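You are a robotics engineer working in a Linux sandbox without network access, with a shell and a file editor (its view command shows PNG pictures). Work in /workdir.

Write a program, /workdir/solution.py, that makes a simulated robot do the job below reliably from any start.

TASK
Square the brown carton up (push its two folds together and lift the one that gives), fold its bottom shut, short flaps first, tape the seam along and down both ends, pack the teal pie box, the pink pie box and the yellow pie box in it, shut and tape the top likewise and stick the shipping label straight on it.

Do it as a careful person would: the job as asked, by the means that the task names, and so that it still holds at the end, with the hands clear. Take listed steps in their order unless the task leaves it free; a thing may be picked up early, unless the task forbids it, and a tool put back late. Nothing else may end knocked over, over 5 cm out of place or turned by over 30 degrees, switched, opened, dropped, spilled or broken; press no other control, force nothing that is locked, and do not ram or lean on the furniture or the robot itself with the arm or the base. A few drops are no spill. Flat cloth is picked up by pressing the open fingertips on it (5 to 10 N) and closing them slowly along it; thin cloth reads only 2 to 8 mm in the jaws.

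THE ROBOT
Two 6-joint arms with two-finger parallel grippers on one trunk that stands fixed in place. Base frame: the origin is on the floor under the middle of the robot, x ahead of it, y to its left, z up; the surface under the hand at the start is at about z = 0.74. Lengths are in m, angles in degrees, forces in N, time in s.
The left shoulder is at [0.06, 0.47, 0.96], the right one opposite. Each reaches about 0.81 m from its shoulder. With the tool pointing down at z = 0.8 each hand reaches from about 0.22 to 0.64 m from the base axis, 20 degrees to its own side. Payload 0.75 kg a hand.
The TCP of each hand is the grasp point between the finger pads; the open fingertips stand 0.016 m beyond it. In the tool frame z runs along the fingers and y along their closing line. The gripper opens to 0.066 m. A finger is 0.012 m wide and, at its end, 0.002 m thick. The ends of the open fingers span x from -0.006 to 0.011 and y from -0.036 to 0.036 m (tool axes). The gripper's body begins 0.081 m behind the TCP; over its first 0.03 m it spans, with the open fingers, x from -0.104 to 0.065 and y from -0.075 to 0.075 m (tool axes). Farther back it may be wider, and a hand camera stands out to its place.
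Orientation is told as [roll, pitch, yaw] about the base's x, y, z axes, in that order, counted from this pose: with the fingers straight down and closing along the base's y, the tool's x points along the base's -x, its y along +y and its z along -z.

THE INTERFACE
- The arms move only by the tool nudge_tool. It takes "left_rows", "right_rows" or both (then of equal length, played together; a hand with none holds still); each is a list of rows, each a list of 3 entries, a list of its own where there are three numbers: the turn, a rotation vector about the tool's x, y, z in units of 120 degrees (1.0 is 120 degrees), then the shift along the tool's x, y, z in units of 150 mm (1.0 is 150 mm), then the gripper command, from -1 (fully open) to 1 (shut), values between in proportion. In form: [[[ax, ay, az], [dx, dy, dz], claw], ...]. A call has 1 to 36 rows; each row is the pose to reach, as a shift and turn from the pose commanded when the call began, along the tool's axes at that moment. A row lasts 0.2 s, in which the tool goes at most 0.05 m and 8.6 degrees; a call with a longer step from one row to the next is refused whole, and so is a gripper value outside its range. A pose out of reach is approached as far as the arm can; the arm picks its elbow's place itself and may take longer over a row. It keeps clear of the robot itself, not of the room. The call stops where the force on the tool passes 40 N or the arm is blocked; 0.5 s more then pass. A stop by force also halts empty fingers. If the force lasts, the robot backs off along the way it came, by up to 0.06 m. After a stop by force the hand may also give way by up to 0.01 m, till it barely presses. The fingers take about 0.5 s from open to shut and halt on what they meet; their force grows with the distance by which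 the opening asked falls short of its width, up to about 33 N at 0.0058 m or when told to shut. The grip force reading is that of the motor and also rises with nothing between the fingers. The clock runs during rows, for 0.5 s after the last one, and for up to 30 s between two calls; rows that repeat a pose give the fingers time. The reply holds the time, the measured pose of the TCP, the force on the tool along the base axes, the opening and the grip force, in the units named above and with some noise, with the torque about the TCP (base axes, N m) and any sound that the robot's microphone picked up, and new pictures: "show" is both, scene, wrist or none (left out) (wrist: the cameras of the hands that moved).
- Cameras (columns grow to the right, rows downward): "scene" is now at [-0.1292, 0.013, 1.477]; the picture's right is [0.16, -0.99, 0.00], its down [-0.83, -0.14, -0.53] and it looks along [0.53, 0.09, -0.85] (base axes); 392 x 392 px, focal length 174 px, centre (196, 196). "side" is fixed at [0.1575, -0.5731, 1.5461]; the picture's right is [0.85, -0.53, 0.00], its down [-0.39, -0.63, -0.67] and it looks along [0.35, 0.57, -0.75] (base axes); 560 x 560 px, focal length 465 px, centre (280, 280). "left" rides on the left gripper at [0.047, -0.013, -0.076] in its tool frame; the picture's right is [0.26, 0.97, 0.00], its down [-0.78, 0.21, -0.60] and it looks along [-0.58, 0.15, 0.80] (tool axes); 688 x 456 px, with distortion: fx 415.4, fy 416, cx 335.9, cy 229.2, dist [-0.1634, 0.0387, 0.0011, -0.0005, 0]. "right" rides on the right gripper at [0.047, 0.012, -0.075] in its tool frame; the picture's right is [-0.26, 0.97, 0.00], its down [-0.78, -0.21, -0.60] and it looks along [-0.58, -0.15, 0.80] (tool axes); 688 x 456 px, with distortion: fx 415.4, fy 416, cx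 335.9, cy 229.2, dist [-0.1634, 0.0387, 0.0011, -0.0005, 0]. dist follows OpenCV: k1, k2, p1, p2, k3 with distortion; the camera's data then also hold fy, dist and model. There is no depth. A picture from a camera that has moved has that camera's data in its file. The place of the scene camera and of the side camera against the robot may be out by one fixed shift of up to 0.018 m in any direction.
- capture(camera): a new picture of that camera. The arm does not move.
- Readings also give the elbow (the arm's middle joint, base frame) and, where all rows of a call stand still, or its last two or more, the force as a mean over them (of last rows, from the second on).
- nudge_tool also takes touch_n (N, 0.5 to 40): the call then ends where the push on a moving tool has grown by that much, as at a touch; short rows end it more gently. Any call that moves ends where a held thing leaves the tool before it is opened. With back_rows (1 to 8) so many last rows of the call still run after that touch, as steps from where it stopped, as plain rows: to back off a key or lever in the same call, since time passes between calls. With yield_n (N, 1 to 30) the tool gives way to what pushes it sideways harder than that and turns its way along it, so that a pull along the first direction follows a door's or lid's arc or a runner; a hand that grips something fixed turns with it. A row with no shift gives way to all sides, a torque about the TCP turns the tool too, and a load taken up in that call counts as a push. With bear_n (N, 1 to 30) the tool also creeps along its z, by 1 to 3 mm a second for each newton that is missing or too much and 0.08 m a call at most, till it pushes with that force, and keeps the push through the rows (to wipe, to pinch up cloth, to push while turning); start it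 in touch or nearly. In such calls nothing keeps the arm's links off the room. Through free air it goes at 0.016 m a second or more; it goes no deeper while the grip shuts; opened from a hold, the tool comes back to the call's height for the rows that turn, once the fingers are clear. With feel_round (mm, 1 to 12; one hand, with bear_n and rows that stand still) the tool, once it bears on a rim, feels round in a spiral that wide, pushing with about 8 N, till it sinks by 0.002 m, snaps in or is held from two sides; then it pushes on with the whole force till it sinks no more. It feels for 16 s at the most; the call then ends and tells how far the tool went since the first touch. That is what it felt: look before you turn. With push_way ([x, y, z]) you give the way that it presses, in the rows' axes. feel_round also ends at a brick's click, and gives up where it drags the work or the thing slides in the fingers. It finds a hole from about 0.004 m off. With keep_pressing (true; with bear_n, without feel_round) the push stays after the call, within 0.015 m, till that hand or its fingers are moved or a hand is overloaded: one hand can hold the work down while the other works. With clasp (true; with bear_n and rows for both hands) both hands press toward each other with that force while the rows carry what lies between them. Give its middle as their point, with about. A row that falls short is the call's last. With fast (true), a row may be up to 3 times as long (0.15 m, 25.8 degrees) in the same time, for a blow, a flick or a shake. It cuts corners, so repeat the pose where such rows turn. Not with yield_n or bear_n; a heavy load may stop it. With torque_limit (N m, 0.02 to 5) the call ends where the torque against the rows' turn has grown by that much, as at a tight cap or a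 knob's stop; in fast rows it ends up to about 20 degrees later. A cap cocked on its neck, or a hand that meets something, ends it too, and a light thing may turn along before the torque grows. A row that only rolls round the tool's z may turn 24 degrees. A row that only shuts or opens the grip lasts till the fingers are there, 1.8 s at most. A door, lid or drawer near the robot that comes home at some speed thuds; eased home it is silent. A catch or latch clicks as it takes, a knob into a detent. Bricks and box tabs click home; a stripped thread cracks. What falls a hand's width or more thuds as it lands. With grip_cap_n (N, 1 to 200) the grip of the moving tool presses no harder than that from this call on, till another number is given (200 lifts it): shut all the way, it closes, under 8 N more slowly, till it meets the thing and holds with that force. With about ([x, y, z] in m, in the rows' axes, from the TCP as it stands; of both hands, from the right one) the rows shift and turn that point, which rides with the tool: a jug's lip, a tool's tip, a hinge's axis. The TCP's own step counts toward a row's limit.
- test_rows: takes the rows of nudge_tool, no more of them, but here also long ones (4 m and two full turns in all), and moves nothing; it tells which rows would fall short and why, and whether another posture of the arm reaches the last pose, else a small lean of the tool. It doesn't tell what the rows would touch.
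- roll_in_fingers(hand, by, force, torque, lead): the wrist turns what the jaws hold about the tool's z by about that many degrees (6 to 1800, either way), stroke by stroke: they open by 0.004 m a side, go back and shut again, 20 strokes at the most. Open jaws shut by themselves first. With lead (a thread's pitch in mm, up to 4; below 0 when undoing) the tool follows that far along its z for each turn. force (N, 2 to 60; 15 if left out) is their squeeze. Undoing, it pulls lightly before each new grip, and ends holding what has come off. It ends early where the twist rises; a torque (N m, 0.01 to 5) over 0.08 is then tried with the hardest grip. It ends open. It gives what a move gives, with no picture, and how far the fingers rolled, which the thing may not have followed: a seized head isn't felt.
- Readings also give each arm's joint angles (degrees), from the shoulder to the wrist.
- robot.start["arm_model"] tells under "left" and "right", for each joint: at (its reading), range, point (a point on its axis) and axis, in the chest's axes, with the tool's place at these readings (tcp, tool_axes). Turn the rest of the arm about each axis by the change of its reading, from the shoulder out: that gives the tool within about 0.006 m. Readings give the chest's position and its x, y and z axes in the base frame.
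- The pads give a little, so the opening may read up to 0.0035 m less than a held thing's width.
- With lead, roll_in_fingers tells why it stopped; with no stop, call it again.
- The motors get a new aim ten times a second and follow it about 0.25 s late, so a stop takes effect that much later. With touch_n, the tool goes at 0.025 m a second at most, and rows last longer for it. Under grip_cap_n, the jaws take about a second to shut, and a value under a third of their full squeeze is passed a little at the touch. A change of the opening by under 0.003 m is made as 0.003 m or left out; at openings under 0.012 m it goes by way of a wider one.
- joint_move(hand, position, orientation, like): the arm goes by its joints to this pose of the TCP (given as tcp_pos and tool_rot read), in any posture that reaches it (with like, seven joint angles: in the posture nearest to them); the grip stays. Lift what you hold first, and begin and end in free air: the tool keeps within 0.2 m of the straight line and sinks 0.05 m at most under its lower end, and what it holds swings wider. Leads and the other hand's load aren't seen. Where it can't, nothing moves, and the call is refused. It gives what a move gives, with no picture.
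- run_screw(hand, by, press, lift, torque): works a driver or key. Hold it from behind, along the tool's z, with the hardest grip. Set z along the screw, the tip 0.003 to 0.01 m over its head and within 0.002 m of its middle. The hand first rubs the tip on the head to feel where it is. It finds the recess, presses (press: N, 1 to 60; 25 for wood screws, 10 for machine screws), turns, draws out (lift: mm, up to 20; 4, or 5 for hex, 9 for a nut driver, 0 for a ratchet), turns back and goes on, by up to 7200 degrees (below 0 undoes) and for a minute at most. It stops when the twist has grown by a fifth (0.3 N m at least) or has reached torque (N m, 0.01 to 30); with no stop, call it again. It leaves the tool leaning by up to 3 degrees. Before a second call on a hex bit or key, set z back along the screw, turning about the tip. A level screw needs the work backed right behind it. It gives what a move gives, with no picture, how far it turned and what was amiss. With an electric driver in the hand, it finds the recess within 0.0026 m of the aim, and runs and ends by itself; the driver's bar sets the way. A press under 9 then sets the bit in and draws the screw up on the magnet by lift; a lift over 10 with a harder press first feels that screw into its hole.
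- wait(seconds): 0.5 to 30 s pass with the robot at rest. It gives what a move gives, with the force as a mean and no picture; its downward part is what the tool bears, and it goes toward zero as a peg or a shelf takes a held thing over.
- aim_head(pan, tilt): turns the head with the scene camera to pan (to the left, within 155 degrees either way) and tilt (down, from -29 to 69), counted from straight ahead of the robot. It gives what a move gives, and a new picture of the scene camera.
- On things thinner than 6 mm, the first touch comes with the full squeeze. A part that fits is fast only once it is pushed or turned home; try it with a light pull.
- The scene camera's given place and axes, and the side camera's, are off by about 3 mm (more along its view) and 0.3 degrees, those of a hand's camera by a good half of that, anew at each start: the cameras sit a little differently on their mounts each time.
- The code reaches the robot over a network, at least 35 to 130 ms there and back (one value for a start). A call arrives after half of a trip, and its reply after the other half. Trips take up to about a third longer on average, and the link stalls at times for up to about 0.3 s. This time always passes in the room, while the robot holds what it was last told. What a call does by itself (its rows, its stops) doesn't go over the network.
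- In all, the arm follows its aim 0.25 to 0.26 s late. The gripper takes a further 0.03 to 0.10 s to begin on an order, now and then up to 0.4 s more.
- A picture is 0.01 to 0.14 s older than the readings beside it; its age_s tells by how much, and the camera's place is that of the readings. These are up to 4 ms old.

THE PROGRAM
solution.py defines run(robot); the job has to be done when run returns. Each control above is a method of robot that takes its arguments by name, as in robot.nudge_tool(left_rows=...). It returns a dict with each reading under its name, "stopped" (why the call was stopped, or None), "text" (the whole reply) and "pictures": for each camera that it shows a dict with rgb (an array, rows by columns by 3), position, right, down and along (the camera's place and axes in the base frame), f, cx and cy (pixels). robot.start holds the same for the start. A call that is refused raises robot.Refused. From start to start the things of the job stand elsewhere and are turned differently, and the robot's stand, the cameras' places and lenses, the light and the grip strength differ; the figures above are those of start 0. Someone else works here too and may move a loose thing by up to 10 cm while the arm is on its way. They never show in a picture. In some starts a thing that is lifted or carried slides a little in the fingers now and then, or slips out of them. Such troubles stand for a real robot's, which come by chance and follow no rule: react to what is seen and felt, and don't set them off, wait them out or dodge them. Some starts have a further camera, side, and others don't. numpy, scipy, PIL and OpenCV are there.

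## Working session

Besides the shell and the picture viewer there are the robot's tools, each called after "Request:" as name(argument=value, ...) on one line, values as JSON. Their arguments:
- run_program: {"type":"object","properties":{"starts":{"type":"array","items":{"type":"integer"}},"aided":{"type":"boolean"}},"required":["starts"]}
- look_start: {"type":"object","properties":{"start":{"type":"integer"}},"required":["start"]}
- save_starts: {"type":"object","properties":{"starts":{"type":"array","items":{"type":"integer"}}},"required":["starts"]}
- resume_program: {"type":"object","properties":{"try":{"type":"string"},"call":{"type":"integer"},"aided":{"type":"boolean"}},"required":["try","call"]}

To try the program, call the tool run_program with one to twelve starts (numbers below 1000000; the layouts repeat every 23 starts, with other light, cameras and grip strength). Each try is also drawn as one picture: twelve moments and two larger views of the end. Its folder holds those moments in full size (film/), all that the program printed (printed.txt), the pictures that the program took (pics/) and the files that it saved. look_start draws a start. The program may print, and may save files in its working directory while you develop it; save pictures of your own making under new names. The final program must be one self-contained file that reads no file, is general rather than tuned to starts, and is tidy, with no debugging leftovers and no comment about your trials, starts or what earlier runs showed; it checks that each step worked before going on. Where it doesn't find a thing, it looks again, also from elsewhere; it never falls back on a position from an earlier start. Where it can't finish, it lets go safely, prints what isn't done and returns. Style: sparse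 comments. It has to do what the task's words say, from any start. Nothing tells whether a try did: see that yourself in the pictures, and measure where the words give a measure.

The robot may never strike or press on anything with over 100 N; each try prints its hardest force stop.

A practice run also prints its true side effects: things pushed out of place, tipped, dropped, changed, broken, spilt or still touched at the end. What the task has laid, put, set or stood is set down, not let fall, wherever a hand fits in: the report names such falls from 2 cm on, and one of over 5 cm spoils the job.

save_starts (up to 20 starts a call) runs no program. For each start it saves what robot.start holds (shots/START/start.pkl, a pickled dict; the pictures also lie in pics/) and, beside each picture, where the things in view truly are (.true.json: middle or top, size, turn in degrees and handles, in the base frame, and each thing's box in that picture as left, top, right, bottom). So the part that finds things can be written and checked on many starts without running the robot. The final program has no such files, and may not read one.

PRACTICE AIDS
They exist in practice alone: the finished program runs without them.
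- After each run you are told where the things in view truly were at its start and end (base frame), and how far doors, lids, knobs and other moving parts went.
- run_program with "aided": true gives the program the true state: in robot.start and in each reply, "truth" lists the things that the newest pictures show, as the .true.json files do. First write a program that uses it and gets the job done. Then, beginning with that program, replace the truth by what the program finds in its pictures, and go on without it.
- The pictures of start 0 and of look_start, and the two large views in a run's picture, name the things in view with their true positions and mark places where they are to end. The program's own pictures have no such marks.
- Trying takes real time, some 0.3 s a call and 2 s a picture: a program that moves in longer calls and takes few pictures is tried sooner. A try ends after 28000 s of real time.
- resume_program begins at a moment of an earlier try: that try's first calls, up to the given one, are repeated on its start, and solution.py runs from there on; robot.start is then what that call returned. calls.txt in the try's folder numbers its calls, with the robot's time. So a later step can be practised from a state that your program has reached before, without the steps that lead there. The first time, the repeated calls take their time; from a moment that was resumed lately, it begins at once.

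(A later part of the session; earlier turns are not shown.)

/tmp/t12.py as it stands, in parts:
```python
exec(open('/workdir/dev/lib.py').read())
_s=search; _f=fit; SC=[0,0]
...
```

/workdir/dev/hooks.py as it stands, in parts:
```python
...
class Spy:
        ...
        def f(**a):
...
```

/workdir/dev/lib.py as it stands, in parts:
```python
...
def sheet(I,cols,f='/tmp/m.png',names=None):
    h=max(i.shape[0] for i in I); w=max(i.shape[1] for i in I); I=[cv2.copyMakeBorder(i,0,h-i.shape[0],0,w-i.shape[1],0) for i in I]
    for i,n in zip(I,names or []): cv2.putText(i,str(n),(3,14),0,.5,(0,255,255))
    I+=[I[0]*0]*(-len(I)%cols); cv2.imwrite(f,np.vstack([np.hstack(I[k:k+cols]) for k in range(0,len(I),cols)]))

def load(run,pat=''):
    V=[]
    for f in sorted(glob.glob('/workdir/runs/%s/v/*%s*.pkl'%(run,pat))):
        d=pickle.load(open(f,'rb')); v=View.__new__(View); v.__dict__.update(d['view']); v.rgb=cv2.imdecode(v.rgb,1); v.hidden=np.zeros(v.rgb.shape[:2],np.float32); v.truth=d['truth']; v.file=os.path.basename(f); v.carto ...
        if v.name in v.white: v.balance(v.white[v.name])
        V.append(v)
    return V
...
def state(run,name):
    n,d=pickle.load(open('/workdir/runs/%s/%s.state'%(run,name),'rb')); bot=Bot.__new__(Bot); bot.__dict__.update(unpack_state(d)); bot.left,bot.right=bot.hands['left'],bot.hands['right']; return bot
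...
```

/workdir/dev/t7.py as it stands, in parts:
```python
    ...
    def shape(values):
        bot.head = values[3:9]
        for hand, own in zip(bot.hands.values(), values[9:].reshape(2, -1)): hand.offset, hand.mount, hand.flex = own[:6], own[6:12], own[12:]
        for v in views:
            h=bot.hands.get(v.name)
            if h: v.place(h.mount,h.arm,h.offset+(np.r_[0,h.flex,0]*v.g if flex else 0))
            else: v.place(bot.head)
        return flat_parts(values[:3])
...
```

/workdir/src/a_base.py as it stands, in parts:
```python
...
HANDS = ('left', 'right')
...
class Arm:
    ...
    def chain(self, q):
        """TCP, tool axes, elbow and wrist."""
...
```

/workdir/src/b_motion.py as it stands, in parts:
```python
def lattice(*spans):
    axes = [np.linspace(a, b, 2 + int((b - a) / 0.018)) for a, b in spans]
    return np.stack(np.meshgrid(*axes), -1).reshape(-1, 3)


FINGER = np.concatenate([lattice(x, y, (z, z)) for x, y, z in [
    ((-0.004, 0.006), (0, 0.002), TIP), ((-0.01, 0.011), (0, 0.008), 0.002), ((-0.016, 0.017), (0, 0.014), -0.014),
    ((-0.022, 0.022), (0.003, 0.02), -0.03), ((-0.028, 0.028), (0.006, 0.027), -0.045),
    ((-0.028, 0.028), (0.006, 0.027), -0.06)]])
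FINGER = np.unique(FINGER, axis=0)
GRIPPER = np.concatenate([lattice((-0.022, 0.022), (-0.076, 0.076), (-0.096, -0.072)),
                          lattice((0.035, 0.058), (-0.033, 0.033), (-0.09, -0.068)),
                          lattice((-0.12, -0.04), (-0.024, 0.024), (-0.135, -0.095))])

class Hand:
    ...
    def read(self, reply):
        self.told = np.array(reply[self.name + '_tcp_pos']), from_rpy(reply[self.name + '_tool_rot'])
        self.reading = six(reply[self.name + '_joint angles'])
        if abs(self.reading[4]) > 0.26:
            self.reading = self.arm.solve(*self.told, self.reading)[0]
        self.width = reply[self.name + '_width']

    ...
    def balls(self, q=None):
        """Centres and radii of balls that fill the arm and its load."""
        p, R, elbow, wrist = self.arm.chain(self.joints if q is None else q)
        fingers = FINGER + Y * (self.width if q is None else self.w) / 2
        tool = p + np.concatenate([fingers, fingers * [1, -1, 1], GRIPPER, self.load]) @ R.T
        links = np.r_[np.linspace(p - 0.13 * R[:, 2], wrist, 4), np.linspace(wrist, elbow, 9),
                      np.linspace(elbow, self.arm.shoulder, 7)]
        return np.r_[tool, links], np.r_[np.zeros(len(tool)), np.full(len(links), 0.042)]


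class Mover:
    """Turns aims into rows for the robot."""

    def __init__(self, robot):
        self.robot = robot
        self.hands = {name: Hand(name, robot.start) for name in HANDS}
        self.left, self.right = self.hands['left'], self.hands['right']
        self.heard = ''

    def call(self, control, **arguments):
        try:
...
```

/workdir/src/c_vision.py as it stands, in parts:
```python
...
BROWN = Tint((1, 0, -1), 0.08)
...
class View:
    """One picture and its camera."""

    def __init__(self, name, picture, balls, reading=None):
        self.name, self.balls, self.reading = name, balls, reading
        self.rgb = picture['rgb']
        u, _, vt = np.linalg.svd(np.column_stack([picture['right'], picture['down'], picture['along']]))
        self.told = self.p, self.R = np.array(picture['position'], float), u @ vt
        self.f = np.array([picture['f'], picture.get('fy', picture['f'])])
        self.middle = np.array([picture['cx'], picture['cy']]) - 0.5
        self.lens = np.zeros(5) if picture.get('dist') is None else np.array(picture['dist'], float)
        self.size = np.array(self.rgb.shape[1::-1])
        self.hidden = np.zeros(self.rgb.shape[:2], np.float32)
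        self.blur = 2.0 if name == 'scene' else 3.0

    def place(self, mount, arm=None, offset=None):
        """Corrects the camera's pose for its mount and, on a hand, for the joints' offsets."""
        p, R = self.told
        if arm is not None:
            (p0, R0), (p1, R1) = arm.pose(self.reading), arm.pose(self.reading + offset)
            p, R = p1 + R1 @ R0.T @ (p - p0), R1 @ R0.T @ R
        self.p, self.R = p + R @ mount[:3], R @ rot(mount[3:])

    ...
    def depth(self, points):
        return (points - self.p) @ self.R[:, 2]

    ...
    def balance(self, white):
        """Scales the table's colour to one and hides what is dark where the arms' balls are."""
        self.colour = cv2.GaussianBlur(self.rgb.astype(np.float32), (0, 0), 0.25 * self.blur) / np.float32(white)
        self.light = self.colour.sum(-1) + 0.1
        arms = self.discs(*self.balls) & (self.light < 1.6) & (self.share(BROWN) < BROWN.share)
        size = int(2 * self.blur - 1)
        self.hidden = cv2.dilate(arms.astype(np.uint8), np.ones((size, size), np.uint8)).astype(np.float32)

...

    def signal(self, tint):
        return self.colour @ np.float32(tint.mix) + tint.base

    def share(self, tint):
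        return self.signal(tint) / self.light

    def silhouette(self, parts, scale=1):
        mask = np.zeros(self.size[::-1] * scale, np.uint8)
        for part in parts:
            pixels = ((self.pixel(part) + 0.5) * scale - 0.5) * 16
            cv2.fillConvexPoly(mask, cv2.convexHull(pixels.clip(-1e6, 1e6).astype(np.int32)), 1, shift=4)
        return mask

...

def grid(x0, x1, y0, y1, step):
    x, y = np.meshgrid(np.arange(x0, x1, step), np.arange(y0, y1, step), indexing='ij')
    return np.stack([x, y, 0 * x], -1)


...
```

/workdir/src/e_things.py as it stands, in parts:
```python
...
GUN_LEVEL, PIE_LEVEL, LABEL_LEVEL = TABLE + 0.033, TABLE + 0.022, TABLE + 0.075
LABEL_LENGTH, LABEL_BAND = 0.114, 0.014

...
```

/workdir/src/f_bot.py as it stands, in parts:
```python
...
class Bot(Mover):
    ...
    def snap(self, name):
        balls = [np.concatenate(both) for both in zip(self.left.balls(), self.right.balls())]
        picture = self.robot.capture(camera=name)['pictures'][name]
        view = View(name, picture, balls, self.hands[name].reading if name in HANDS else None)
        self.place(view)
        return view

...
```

View /tmp/m.png

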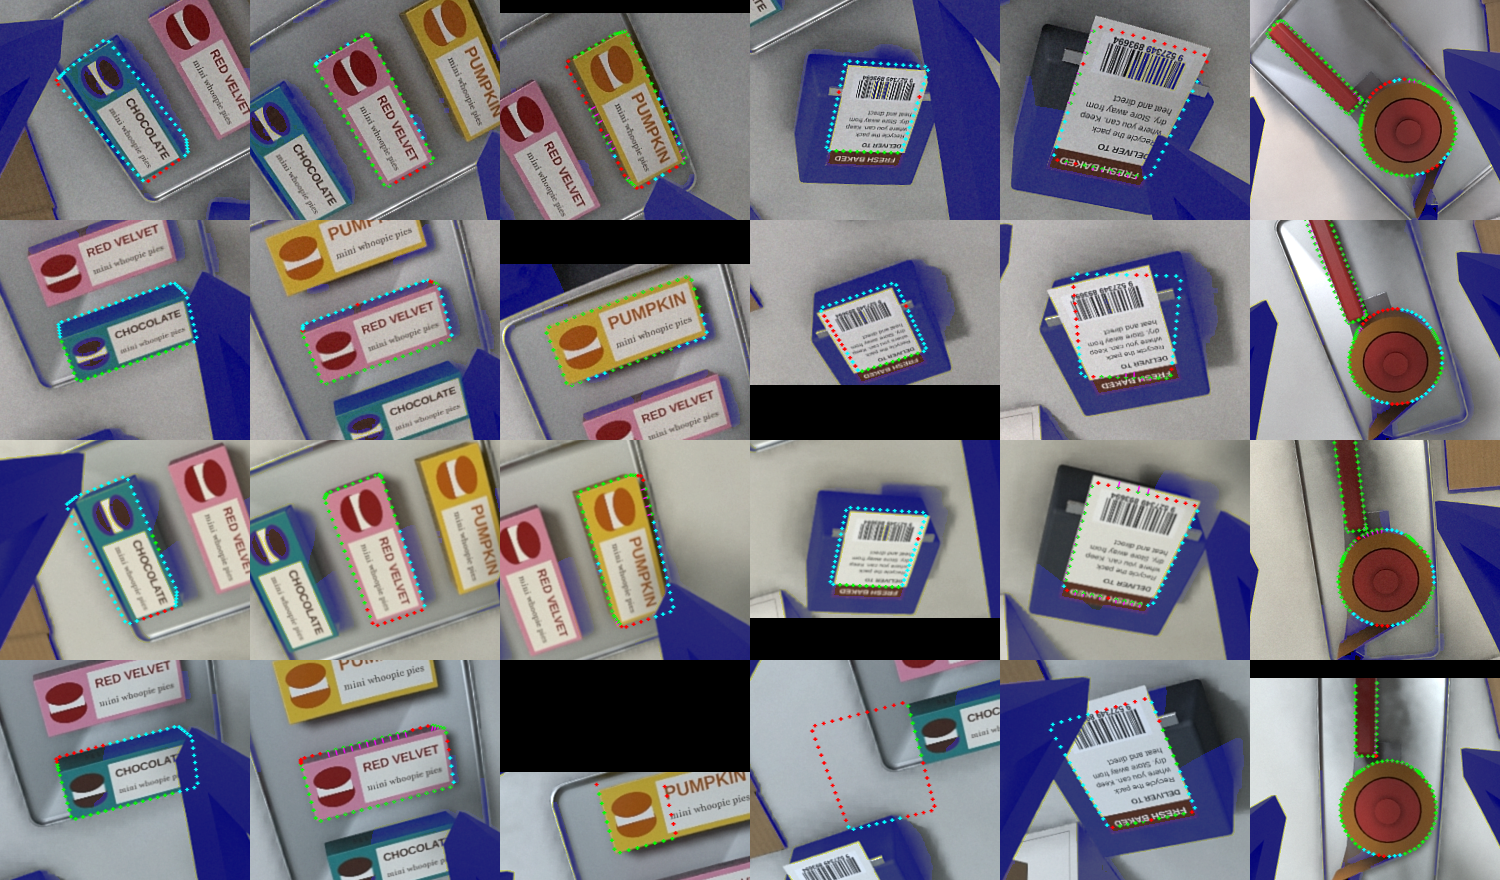

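```bash
cd /workdir && python3 - <<'EOF'
s=open('src/b_motion.py').read()
s=s.replace('''GRIPPER = np.concatenate([lattice((-0.022, 0.022), (-0.076, 0.076), (-0.096, -0.072)),
                          lattice((0.035, 0.058), (-0.033, 0.033), (-0.09, -0.068)),
                          lattice((-0.12, -0.04), (-0.024, 0.024), (-0.135, -0.095))])''','''GRIPPER = [lattice((-0.022, 0.022), (-0.076, 0.076), (-0.096, -0.072)),
           lattice((0.035, 0.058), (-0.033, 0.033), (-0.09, -0.068)),
           lattice((-0.12, -0.04), (-0.024, 0.024), (-0.135, -0.095))]''')
s=s.replace("[1, -1, 1], GRIPPER, self.load]","[1, -1, 1], *GRIPPER, self.load]")
s=s.replace('''

class Mover:''','''
    def bodies(self):
        """The arm as convex sets of points."""
        p, R, elbow, wrist = self.arm.chain(self.joints)
        finger, cube = FINGER + Y * self.width / 2, lattice(*[(-0.008, 0.008)] * 3) * 5
        ends = p - 0.13 * R[:, 2], wrist, elbow, self.arm.shoulder
        return ([p + part @ R.T for part in (finger, finger * [1, -1, 1], *GRIPPER)]
                + [np.concatenate(np.linspace(a + cube, b + cube, 6)) for a, b in zip(ends, ends[1:])])


class Mover:''')
open('src/b_motion.py','w').write(s)
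s=open('src/c_vision.py').read()
s=s.replace("name, picture, balls, reading=None","name, picture, arms, reading=None").replace("self.name, self.balls, self.reading = name, balls, reading","self.name, self.arms, self.reading = name, arms, reading")
i=s.index('        arms = self.discs'); j=s.index('    def signal')
s=s[:i]+'''        arms = self.silhouette([part[self.depth(part) > 0.02] for part in self.arms if self.depth(part).max() > 0.03])
        arms = grown(arms, self.f[0] * 0.035) & (self.light < 1.7) & (self.share(BROWN) < BROWN.share)
        self.hidden = grown(arms, self.blur - 1).astype(np.float32)

'''+s[j:]
s=s.replace("hides what is dark where the arms' balls are","hides what is dark where the arms are")
s=s.replace('''def grid(x0''','''def grown(mask, by):
    return cv2.dilate(mask.astype(np.uint8), np.ones((2 * int(by) + 1,) * 2, np.uint8)) > 0


def grid(x0''')
open('src/c_vision.py','w').write(s)
s=open('src/f_bot.py').read()
s=s.replace("        balls = [np.concatenate(both) for both in zip(self.left.balls(), self.right.balls())]\n","        arms = self.left.bodies() + self.right.bodies()\n").replace("View(name, picture, balls,","View(name, picture, arms,")
open('src/f_bot.py','w').write(s)
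s=open('dev/lib.py').read()
s=s.replace("        if v.name in v.white: v.balance","""        if not hasattr(v,'arms'):
            b=state(run,'cal'); v.arms=[]
            if v.name in HANDS: h=b.hands[v.name]; h.reading=v.reading; b.place(v); v.arms=h.bodies()
        if v.name in v.white: v.balance""")
open('dev/lib.py','w').write(s)
s=open('src/e_things.py').read()
s=s.replace("LABEL_LENGTH, LABEL_BAND = 0.114, 0.014","LABEL_LENGTH, LABEL_BAND = 0.114, 0.019")
open('src/e_things.py','w').write(s)
EOF
python3 /tmp/t12.py
```

```text
0 | t 0.77 0.49 [-1. -6.] 1 | p 0.51 0.88 [-3. 0.] 1 | y 0.59 0.43 [-4. -0.] 1 | L 0.76 0.93 [-5. 2.] 1 | L 0.73 0.61 [ 6. -5.] 1 | G 0.79 0.77 [-0. 5.] 1 0.9s
2 | t 0.72 0.62 [1. 4.] 1 | p 0.46 0.44 [2. 3.] 1 | y 0.48 1.00 [2. 3.] 1 | L 0.77 0.96 [0. 4.] 0 | L 0.75 0.92 [-0. 7.] 0 | G 0.61 0.49 [0. 4.] 1 0.9s
9 | t 0.76 0.48 [ 2. -10.] 0 | p 0.45 0.83 [ 1. -2.] 0 | y 0.50 0.57 [2. 1.] -0 | L 0.86 1.00 [-4. -3.] -0 | L 0.82 1.00 [-4. -2.] -0 | G 0.74 0.75 [-6. -2.] -0 0.9s
17 | t 0.59 0.60 [3. 1.] 0 | p 0.40 0.47 [5. 1.] 0 | y 0.62 0.67 [-35. -29.] -90 | L 0.64 0.90 [2. 2.] 0 | L 0.76 0.57 [20. 4.] 0 | G 0.75 0.90 [6. 4.] 0 0.8s
```

View /tmp/m.png

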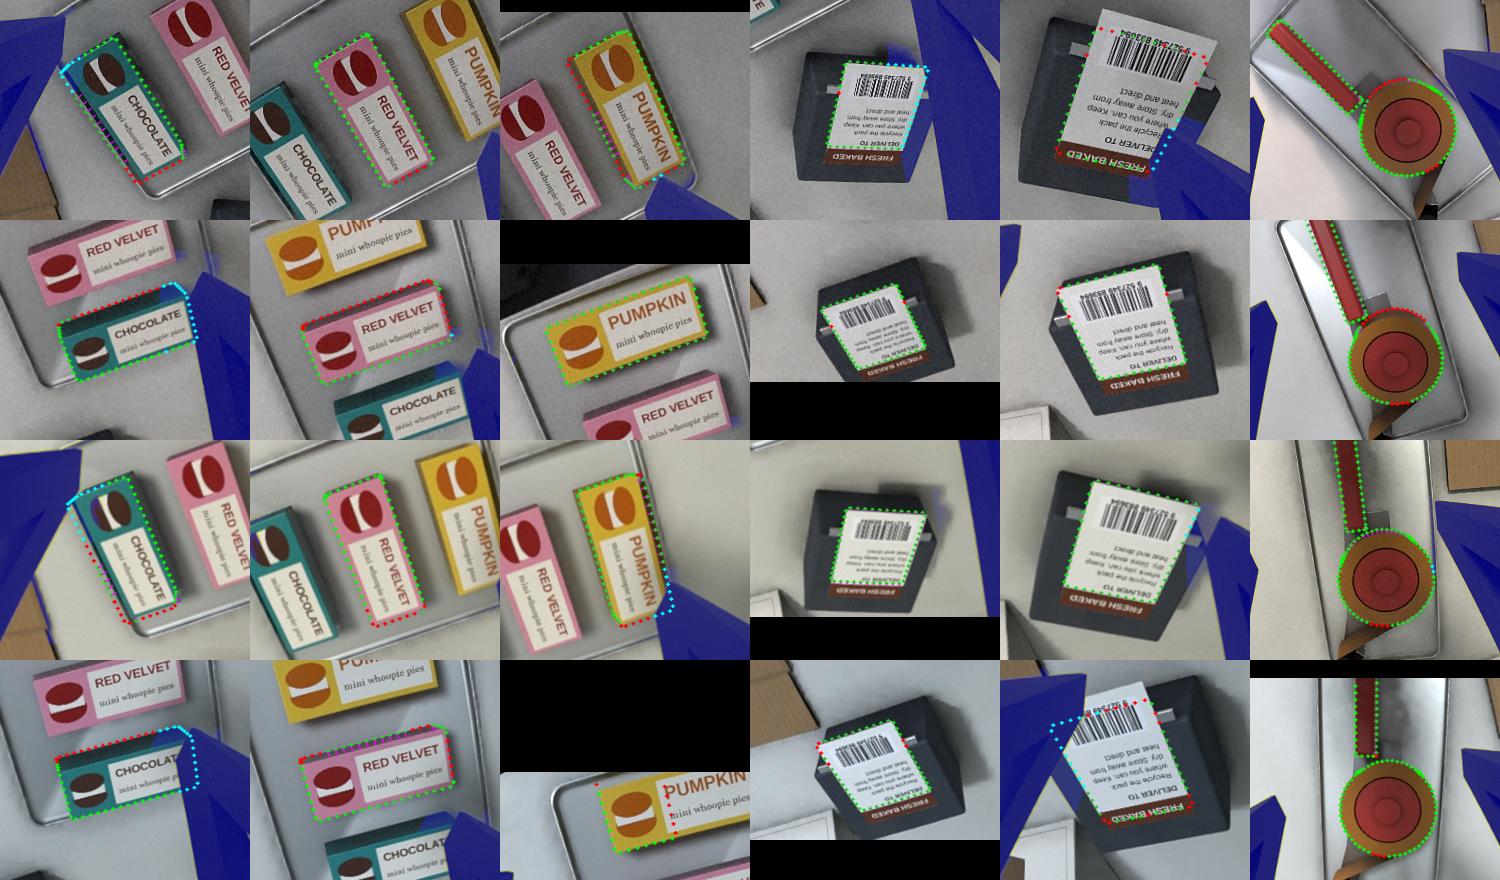

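```bash
cd /workdir && ls runs/060_start22/pics runs/063_start22/pics runs/064_start22/pics runs/057_start22/pics | grep png | grep -v 000_ | tr '\n' ' '
```

```text
512_scene.png 513_side.png 514_scene.png 523_side.png 525_side.png 529_side.png 537_side.png 538_scene.png 544_side.png 545_scene.png 549_side.png 550_scene.png 553_right.png 556_right.png 558_right.png 560_right.png 561_side.png 564_side.png 565_right.png 566_scene.png 556_scene.png 560_right.png 565_side.png 570_side.png 571_right.png 572_side.png 573_scene.png 577_right.png 578_scene.png 579_side.png 582_side.png 601_side.png 620_scene.png 630_side.png 633_side.png 637_side.png 641_side.png 642_side.png 643_scene.png 646_left.png 647_scene.png 648_side.png 650_side.png 653_left.png 655_left.png 657_side.png 658_left.png 660_side.png 662_side.png 664_side.png 667_side.png 668_left.png 669_scene.png 671_side.png 672_left.png 673_scene.png 
```

```bash
cd /workdir && python3 - <<'EOF'
exec(open('/workdir/dev/lib.py').read())
R='/workdir/runs/%03d_start22/pics/%s.png'
def g(r,n,crop=None,k=1):
    im=cv2.imread(R%(r,n))
    if crop: im=im[crop[1]:crop[3],crop[0]:crop[2]]
    return cv2.resize(im,(500,int(500*im.shape[0]/im.shape[1])),interpolation=cv2.INTER_CUBIC)
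sheet([g(60,'560_right'),g(60,'571_right'),g(64,'672_left'),g(60,'573_scene',(150,110,330,230)),g(63,'647_scene',(150,130,300,230)),g(63,'648_side',(180,230,480,430))],3)
EOF
```

```text
(no output)
```

View /tmp/m.png

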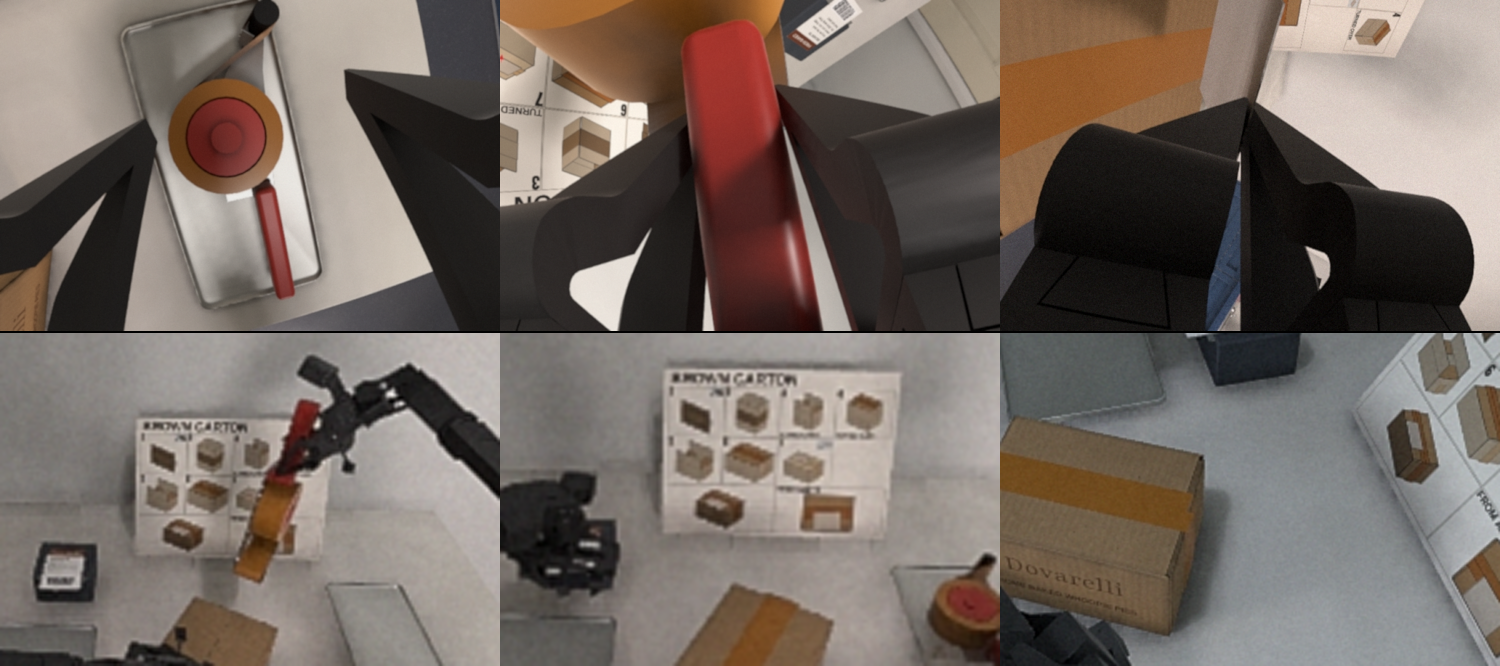

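```bash
cd /workdir && ls src dev && wc -l src/*.py && cat src/a_base.py src/b_motion.py
```

```text
dev:
base.py
body.py
bot2.py
bot3.py
cal1.py
cal2.py
dry.py
dry2.py
dryhooks.py
drytruth.txt
e1.py
e10.py
e11.py
e12.py
e13.py
e14.py
e15.py
e16.py
e17.py
e18.py
e19.py
e2.py
e20.py
e21.py
e22.py
e23.py
e24.py
e25.py
e26.py
e27.py
e28.py
e29.py
e3.py
e30.py
e31.py
e32.py
e33.py
e34.py
e35.py
e36.py
e37.py
e38.py
e39.py
e4.py
e40.py
e41.py
e42.py
e43.py
e44.py
e45.py
e46.py
e47.py
e48.py
e49.py
e5.py
e50.py
e6.py
e7.py
e8.py
e9.py
geo.py
gun.py
hooks.py
id4.py
ident.py
ident2.py
ident3.py
kin.py
lay.py
layouts.pkl
lib.py
m1.py
mont.py
ortho.py
plan1.py
plan2.py
plan3.py
plan4.py
st.py
t10.py
t7.py
t9.py
tracks.py
truths.py
vis.py

src:
a_base.py
b_motion.py
c_vision.py
d_carton.py
e_things.py
f_bot.py
g_survey.py
  199 src/a_base.py
  260 src/b_motion.py
  272 src/c_vision.py
   64 src/d_carton.py
   60 src/e_things.py
  101 src/f_bot.py
   87 src/g_survey.py
 1043 total
"""Squares up a flat carton, tapes its bottom, packs three pie boxes, tapes its top and labels it.

Lengths are in metres, forces in newtons, joint angles in radians and all other angles in degrees.
"""
from dataclasses import dataclass, field, replace

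import cv2
import numpy as np
from scipy.spatial.transform import Rotation

HANDS = ('left', 'right')
X, Y, Z = np.eye(3)
ZERO = np.zeros(3)
TABLE = 0.74
TIP = 0.017


class Trouble(Exception):
    """A step did not turn out as it should."""


def need(condition, what):
    if not condition:
        raise Trouble(what)


def sin(a):
    return np.sin(np.radians(a))


def cos(a):
    return np.cos(np.radians(a))


def norm(v):
    return float(np.linalg.norm(v))


def unit(v):
    return np.asarray(v, float) / norm(v)


def heading(a):
    return np.array([cos(a), sin(a), 0.0])


def bearing(v):
    return float(np.degrees(np.arctan2(v[1], v[0])))


def nearest(angle, to, period=360):
    return to + (angle - to + period / 2) % period - period / 2


def rot(vector):
    return cv2.Rodrigues(np.asarray(vector, float))[0]


def rotvec(R):
    return Rotation.from_matrix(R).as_rotvec()


def about(axis, angle):
    return rot(axis * np.radians(angle))


def frame(z, y):
    z = unit(z)
    y = unit(y - z * (y @ z))
    return np.column_stack([np.cross(y, z), y, z])


def from_rpy(angles):
    return Rotation.from_euler('xyz', angles, degrees=True).as_matrix() * [-1, 1, -1]


def to_rpy(R):
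    return Rotation.from_matrix(R * [-1, 1, -1]).as_euler('xyz', degrees=True)


def leaning(tilt, toward, across=False, flip=1):
    """Fingers tilted from straight down toward a heading; the jaws close in that plane or across it."""
    d = heading(toward)
    jaws = np.cross(Z, d) if across else d * cos(tilt) + Z * sin(tilt)
    return frame(d * sin(tilt) - Z * cos(tilt), flip * jaws)


@dataclass(frozen=True)
class Aim:
    """Where a hand is to be: TCP, tool axes, opening (None keeps it) and the force it exerts."""
    p: np.ndarray
    R: np.ndarray
    w: float = None
    F: np.ndarray = field(default_factory=lambda: ZERO)

    def moved(self, by):
        return replace(self, p=self.p + by)

    def up(self, by):
        return self.moved(Z * by)

    def back(self, by):
        return self.moved(-self.R[:, 2] * by)

    def opened(self, w):
        return replace(self, w=w)

    def pushing(self, F=ZERO):
        return replace(self, F=np.asarray(F, float))


def tip(p, R, w=None, F=ZERO, x=0.0, y=0.0):
    """The aim that puts the point (x, y) of the fingertips' plane at p."""
    return Aim(p - R @ [x, y, TIP], R, w, F)


def sweep_of(pose, keys, step=0.02, turn=5):
    """Samples pose(*key) between the keys; pose gives an aim or a tuple of aims."""
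    out = []
    for k0, k1 in zip(keys, keys[1:]):
        k0, k1 = np.array(k0, float), np.array(k1, float)
        ends = zip(np.atleast_1d(pose(*k0)), np.atleast_1d(pose(*k1)))
        n = 1 + int(max(max(norm(a.p - b.p) / step, np.degrees(norm(rotvec(a.R.T @ b.R))) / turn) for a, b in ends))
        out += [pose(*k) for k in np.linspace(k0, k1, n + 1)[1:]]
    return out


# ---------------------------------------------------------------- arms

def spin(t):
    c, s = np.cos(t), np.sin(t)
    return np.array([[c, -s, 0], [s, c, 0], [0, 0, 1]])


def bend(t):
    c, s = np.cos(t), np.sin(t)
    return np.array([[c, 0, s], [0, 1, 0], [-s, 0, c]])


def six(values):
    return np.radians(np.delete(values, 2, axis=0))


class Arm:
    """Kinematics of one six-joint arm."""
    UPPER = np.array([0.05955, 0, 0.3])
    FORE = 0.3
    HAND = 0.1998

    def __init__(self, model, chest):
        self.range = six(model['range'])
        self.sense = np.sign(model['axis'][0][2])
        self.shoulder = np.add(model['point'][1], chest)

    def chain(self, q):
        """TCP, tool axes, elbow and wrist."""
        upper = spin(self.sense * q[0]) @ bend(q[1])
        elbow = self.shoulder + upper @ self.UPPER
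        fore = upper @ bend(q[2])
        wrist = elbow + fore[:, 2] * self.FORE
        R = fore @ spin(self.sense * q[3]) @ bend(q[4]) @ spin(self.sense * q[5])
        return wrist + R[:, 2] * self.HAND, R, elbow, wrist

    def pose(self, q):
        return self.chain(q)[:2]

    def axes(self, q):
        """Each joint's axis and a point on it."""
        _, R, elbow, wrist = self.chain(q)
        base = spin(self.sense * q[0])
        fore = base @ bend(q[1] + q[2]) @ spin(self.sense * q[3])
        s = self.sense
        return (np.array([s * Z, base[:, 1], base[:, 1], s * fore[:, 2], fore[:, 1], s * R[:, 2]]),
                np.array([self.shoulder, self.shoulder, elbow, wrist, wrist, wrist]))

    def solve(self, p, R, near):
        """The joints nearest to near, and their margin to the limits (below 0 when out of reach)."""
        d = p - R[:, 2] * self.HAND - self.shoulder
        upper, crook = norm(self.UPPER), np.arctan2(self.UPPER[0], self.UPPER[2])
        c = (d @ d - upper ** 2 - self.FORE ** 2) / (2 * upper * self.FORE)
        e = np.arccos(np.clip(c, -1, 1))
        waist = np.arctan2(d[1], d[0])
        q2 = np.arctan2(norm(d[:2]), d[2]) - np.arctan2(self.FORE * np.sin(e), upper + self.FORE * np.cos(e)) - crook
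        W = (spin(waist) @ bend(q2 + e + crook)).T @ R
        options = []
        for f in (1, -1):
            q4, q5 = np.arctan2(f * W[1, 2], f * W[0, 2]), f * np.arccos(np.clip(W[2, 2], -1, 1))
            V = (spin(q4) @ bend(q5)).T @ W
            q = np.array([waist, q2, e + crook, q4, q5, np.arctan2(V[1, 0], V[0, 0])])
            q[[0, 3, 5]] *= self.sense
            q[[3, 5]] = nearest(q[[3, 5]], near[[3, 5]], 2 * np.pi)
            options.append(q)
        q = min(options, key=lambda q: abs(q - near)[3:].sum())
        return q, min(self.room(q).min(), e if c < 1 else 5 * (1 - c))

    def room(self, q):
        return np.minimum(q - self.range[:, 0], self.range[:, 1] - q)


def lattice(*spans):
    axes = [np.linspace(a, b, 2 + int((b - a) / 0.018)) for a, b in spans]
    return np.stack(np.meshgrid(*axes), -1).reshape(-1, 3)


FINGER = np.concatenate([lattice(x, y, (z, z)) for x, y, z in [
    ((-0.004, 0.006), (0, 0.002), TIP), ((-0.01, 0.011), (0, 0.008), 0.002), ((-0.016, 0.017), (0, 0.014), -0.014),
    ((-0.022, 0.022), (0.003, 0.02), -0.03), ((-0.028, 0.028), (0.006, 0.027), -0.045),
    ((-0.028, 0.028), (0.006, 0.027), -0.06)]])
FINGER = np.unique(FINGER, axis=0)
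GRIPPER = [lattice((-0.022, 0.022), (-0.076, 0.076), (-0.096, -0.072)),
           lattice((0.035, 0.058), (-0.033, 0.033), (-0.09, -0.068)),
           lattice((-0.12, -0.04), (-0.024, 0.024), (-0.135, -0.095))]


class Hand:
    """One arm's state, its calibration and the sag and friction that its commands make up for."""
    STIFFNESS = np.array([50, 143, 166, 30, 37, 20.0])
    SLACK = np.radians([0.16, 0.33, 0.27, 0.13, 0.14, 0.12])

    def __init__(self, name, start):
        self.name = name
        self.arm = Arm(start['arm_model'][name], start['chest position'])
        self.offset, self.mount = np.zeros(6), np.zeros(6)
        self.way, self.bias = np.zeros(6), np.zeros(6)
        self.w, self.F, self.firm, self.lost = 0.066, ZERO, False, True
        self.carry()
        self.read(start)
        self.halt()
        picture, (p, R) = start['pictures'][name], self.told
        self.eye = R.T @ (picture['position'] - p)
        self.gaze = R.T @ unit(picture['along'] - 0.18 * np.asarray(picture['down']))

    def carry(self, weight=0.0, load=np.zeros((0, 3)), centre=ZERO, point=ZERO):
        """Sets the load's weight and, in tool axes, its outline, its centre and the point that pushes."""
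        self.weight, self.load, self.centre, self.point = weight, load, centre, point

    def read(self, reply):
        self.told = np.array(reply[self.name + '_tcp_pos']), from_rpy(reply[self.name + '_tool_rot'])
        self.reading = six(reply[self.name + '_joint angles'])
        if abs(self.reading[4]) > 0.26:
            self.reading = self.arm.solve(*self.told, self.reading)[0]
        self.width = reply[self.name + '_width']

    @property
    def joints(self):
        return self.reading + self.offset

    @property
    def now(self):
        return Aim(*self.arm.pose(self.joints), self.width)

    @property
    def tip(self):
        return self.now.back(-TIP).p

    @property
    def aim(self):
        return Aim(*self.arm.pose(self.q), self.w, self.F)

    def give(self, q, F):
        """How far the joints give under the arm's uncompensated weight, the load and the force F."""
        p, R, elbow, wrist = self.arm.chain(q)
        axes, points = self.arm.axes(q)
        shoulder = self.arm.shoulder
        loads = [(shoulder + 0.88 * (elbow - shoulder), 3.25 * Z, 2), (elbow + 0.62 * (wrist - elbow), 3.05 * Z, 3),
                 (wrist + 0.45 * (p - wrist), 2.22 * Z, 6), (p + R @ self.point, F, 6),
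                 (p + R @ self.centre, self.weight * Z, 6)]
        torque = sum((np.cross(at - points, f) * axes).sum(1) * (np.arange(6) < n) for at, f, n in loads)
        return torque / self.STIFFNESS

    def excess(self):
        """The force beyond the planned one that explains how far the joints trail."""
        A = np.column_stack([self.give(self.q, e) - self.give(self.q, ZERO) for e in np.eye(3)])
        return np.linalg.lstsq(A / self.SLACK[:, None], (self.q - self.joints) / self.SLACK, rcond=None)[0]

    def order(self):
        """The joint command that brings the arm to rest at self.q."""
        give = self.give(self.q, self.F)
        if self.firm and abs(give[0]) > 0.002:
            self.way[0] = np.sign(give[0])
        return self.q - self.offset + give + 0.95 * (self.SLACK + 0.42 * abs(give)) * self.way + self.bias

    def advance(self, q, w, F):
        self.bias = self.bias * np.exp(-abs(q - self.q).max() / 0.25)
        self.way = np.clip(self.way + (q - self.q) / 0.002, -1, 1)
        self.q, self.w, self.F = q, self.w if w is None else w, F

    def halt(self):
        self.q, self.F, self.lost = self.joints, ZERO, True
        self.way, self.bias = np.zeros(6), np.zeros(6)
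        self.sent = self.arm.pose(self.reading + self.give(self.q, ZERO))

    def posture(self, aim, then=()):
        """The joints for an aim that are near the present ones and leave room for the aims that follow."""
        options = []
        for wrist in [(a, b, c) for a in (-1.5, 0, 1.5) for b in (-1, 1) for c in (-2, 0, 2)]:
            q = self.arm.solve(aim.p, aim.R, np.r_[ZERO, wrist])[0]
            if any(np.allclose(q, other) for _, other in options):
                continue
            later, room = q, self.arm.room(q)[3:].min()
            for step in then:
                later = self.arm.solve(step.p, step.R, later)[0]
                room = min(room, self.arm.room(later)[3:].min())
            options.append((abs(q - self.q).sum() + 30 * max(0, 0.4 - room) + 2 * max(0, abs(q[3]) - 1.6), q))
        return min(options, key=lambda option: option[0])[1]

    def reaches(self, aim, margin=0.1):
        return self.arm.solve(aim.p, aim.R, self.posture(aim))[1] > margin

    def viewing(self, target, turn, tilt, roll, distance):
        """The aim from which the camera sees the target; turn counts from the shoulder's line to it."""
        R = leaning(tilt, bearing(target - self.arm.shoulder) + turn, True) @ about(Z, roll)
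        return Aim(target - R @ (self.eye + self.gaze * distance), R, 0.066)

    def balls(self, q=None):
        """Centres and radii of balls that fill the arm and its load."""
        p, R, elbow, wrist = self.arm.chain(self.joints if q is None else q)
        fingers = FINGER + Y * (self.width if q is None else self.w) / 2
        tool = p + np.concatenate([fingers, fingers * [1, -1, 1], *GRIPPER, self.load]) @ R.T
        links = np.r_[np.linspace(p - 0.13 * R[:, 2], wrist, 4), np.linspace(wrist, elbow, 9),
                      np.linspace(elbow, self.arm.shoulder, 7)]
        return np.r_[tool, links], np.r_[np.zeros(len(tool)), np.full(len(links), 0.042)]

    def bodies(self):
        """The arm as convex sets of points."""
        p, R, elbow, wrist = self.arm.chain(self.joints)
        finger, cube = FINGER + Y * self.width / 2, lattice(*[(-0.008, 0.008)] * 3) * 5
        ends = p - 0.13 * R[:, 2], wrist, elbow, self.arm.shoulder
        return ([p + part @ R.T for part in (finger, finger * [1, -1, 1], *GRIPPER)]
                + [np.concatenate(np.linspace(a + cube, b + cube, 6)) for a, b in zip(ends, ends[1:])])


class Mover:
    """Turns aims into rows for the robot."""

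    def __init__(self, robot):
        self.robot = robot
        self.hands = {name: Hand(name, robot.start) for name in HANDS}
        self.left, self.right = self.hands['left'], self.hands['right']
        self.heard = ''

    def call(self, control, **arguments):
        try:
            reply = getattr(self.robot, control)(**arguments)
        except self.robot.Refused as refusal:
            raise Trouble('a move was refused: %s' % refusal)
        for hand in self.hands.values():
            hand.read(reply)
        self.heard += ' '.join(line for line in reply['text'].split('\n') if line.startswith('heard'))
        return reply

    def run(self, paths, **options):
        """Plays lists of (joints, opening, force), one list for each hand that moves."""
        length = max(map(len, paths.values()))
        orders = {}
        for name, path in paths.items():
            hand = self.hands[name]
            orders[name] = [np.r_[hand.arm.solve(*hand.sent, hand.q)[0], hand.w]]
            for item in path + path[-1:] * (length - len(path)):
                hand.advance(*item)
                orders[name].append(np.r_[hand.order(), hand.w])
        rows = [row for i in range(length) for row in self.split({n: o[i:i + 2] for n, o in orders.items()})]
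        self.heard = ''
        try:
            for first in range(0, len(rows), 36):
                self.send(rows[first:first + 36], options)
        except Trouble:
            for name in paths:
                self.hands[name].halt()
            raise

    def split(self, steps):
        """Cuts one step of the joints into rows that are short enough."""
        count = 1 + int(max(abs(b - a).max() for a, b in steps.values()) / 0.25)
        while True:
            poses = {name: [(*self.hands[name].arm.pose(v[:6]), b[6]) for v in np.linspace(a, b, count + 1)]
                     for name, (a, b) in steps.items()}
            if all(norm(u[0] - v[0]) < 0.048 and norm(rotvec(u[1].T @ v[1])) < 0.145
                   for path in poses.values() for u, v in zip(path, path[1:])):
                return [{name: path[i + 1] for name, path in poses.items()} for i in range(count)]
            count += 1

    def send(self, rows, options):
        arguments = {}
        for name in rows[0]:
            p0, R0 = self.hands[name].sent
            arguments[name + '_rows'] = [
                [(np.degrees(rotvec(R0.T @ R)) / 120).tolist(), (R0.T @ (p - p0) / 0.15).tolist(),
                 float(np.clip(1 - w / 0.033, -1, 1))] for p, R, w in (row[name] for row in rows)]
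            self.hands[name].sent = rows[-1][name][:2]
        stopped = self.call('nudge_tool', **arguments, **options)['stopped']
        need(not stopped, 'a move was stopped: %s' % stopped)

    def follow(self, options=None, **paths):
        """Plays lists of aims."""
        joints = {}
        for name, path in paths.items():
            arm, q = self.hands[name].arm, self.hands[name].q
            joints[name] = []
            for aim in path:
                q, margin = arm.solve(aim.p, aim.R, q)
                need(margin > -0.2, 'the %s hand cannot reach its place' % name)
                joints[name].append((q, aim.w, aim.F))
        self.run(joints, **(options or {}))

    def go(self, step=0.035, turn=7, hold=0, options=None, **aims):
        """Straight lines to the aims, with the forces ramped gently."""
        starts = {name: self.hands[name].aim for name in aims}
        count = 1
        for name, b in aims.items():
            a = starts[name]
            count = max(count, norm(b.p - a.p) / step, np.degrees(norm(rotvec(a.R.T @ b.R))) / turn,
                        norm(b.F - a.F) / (2 if norm(b.F) < 7 else 1.2))
        shares = np.r_[np.linspace(0, 1, int(np.ceil(count)) + 1)[1:], np.ones(hold)]
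        paths = {}
        for name, b in aims.items():
            a = starts[name]
            w = rotvec(a.R.T @ b.R)
            paths[name] = [Aim(a.p + (b.p - a.p) * k, a.R @ rot(w * k), b.w, a.F + (b.F - a.F) * k) for k in shares]
        self.follow(options, **paths)

    def swing(self, hand, q, w=None):
        """Goes straight by the joints."""
        if hand.q[4] * q[4] < 0:
            return self.jump(hand, q)
        count = 2 + int(abs(q - hand.q).max() / 0.12)
        self.run({hand.name: [(v, w, ZERO) for v in np.linspace(hand.q, q, count + 1)[1:]]})

    def jump(self, hand, q):
        """A move by the joints that also passes the wrist's straight posture and sets the command anew."""
        hand.advance(q, None, ZERO)
        order = hand.order()
        p, R = hand.arm.pose(order)
        try:
            stopped = self.call('joint_move', hand=hand.name, position=p.tolist(), orientation=to_rpy(R).tolist(),
                                like=np.insert(np.degrees(order), 2, 0).tolist())['stopped']
            need(not stopped, 'a move was stopped: %s' % stopped)
        except Trouble:
            hand.halt()
            raise
        hand.sent, hand.lost = (p, R), False

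    def settle(self, *names, within=0.0015, tries=3):
        """Corrects what friction has left of a free move."""
        for _ in range(tries):
            off = [self.hands[n] for n in names if norm(self.hands[n].now.p - self.hands[n].aim.p) > within]
            if not off:
                return
            for hand in off:
                error = hand.q - hand.joints
                large = abs(error) > 0.0015
                hand.bias = hand.bias + error * large * (hand.way * np.sign(error) > 0.9)
                hand.way = np.where(large, np.sign(error), hand.way)
            self.run({hand.name: [(hand.q, hand.w, hand.F)] * 2 for hand in off})

    def grip(self, name, w, hold=2, **options):
        self.go(hold=hold, options=options, **{name: self.hands[name].aim.opened(w)})
```

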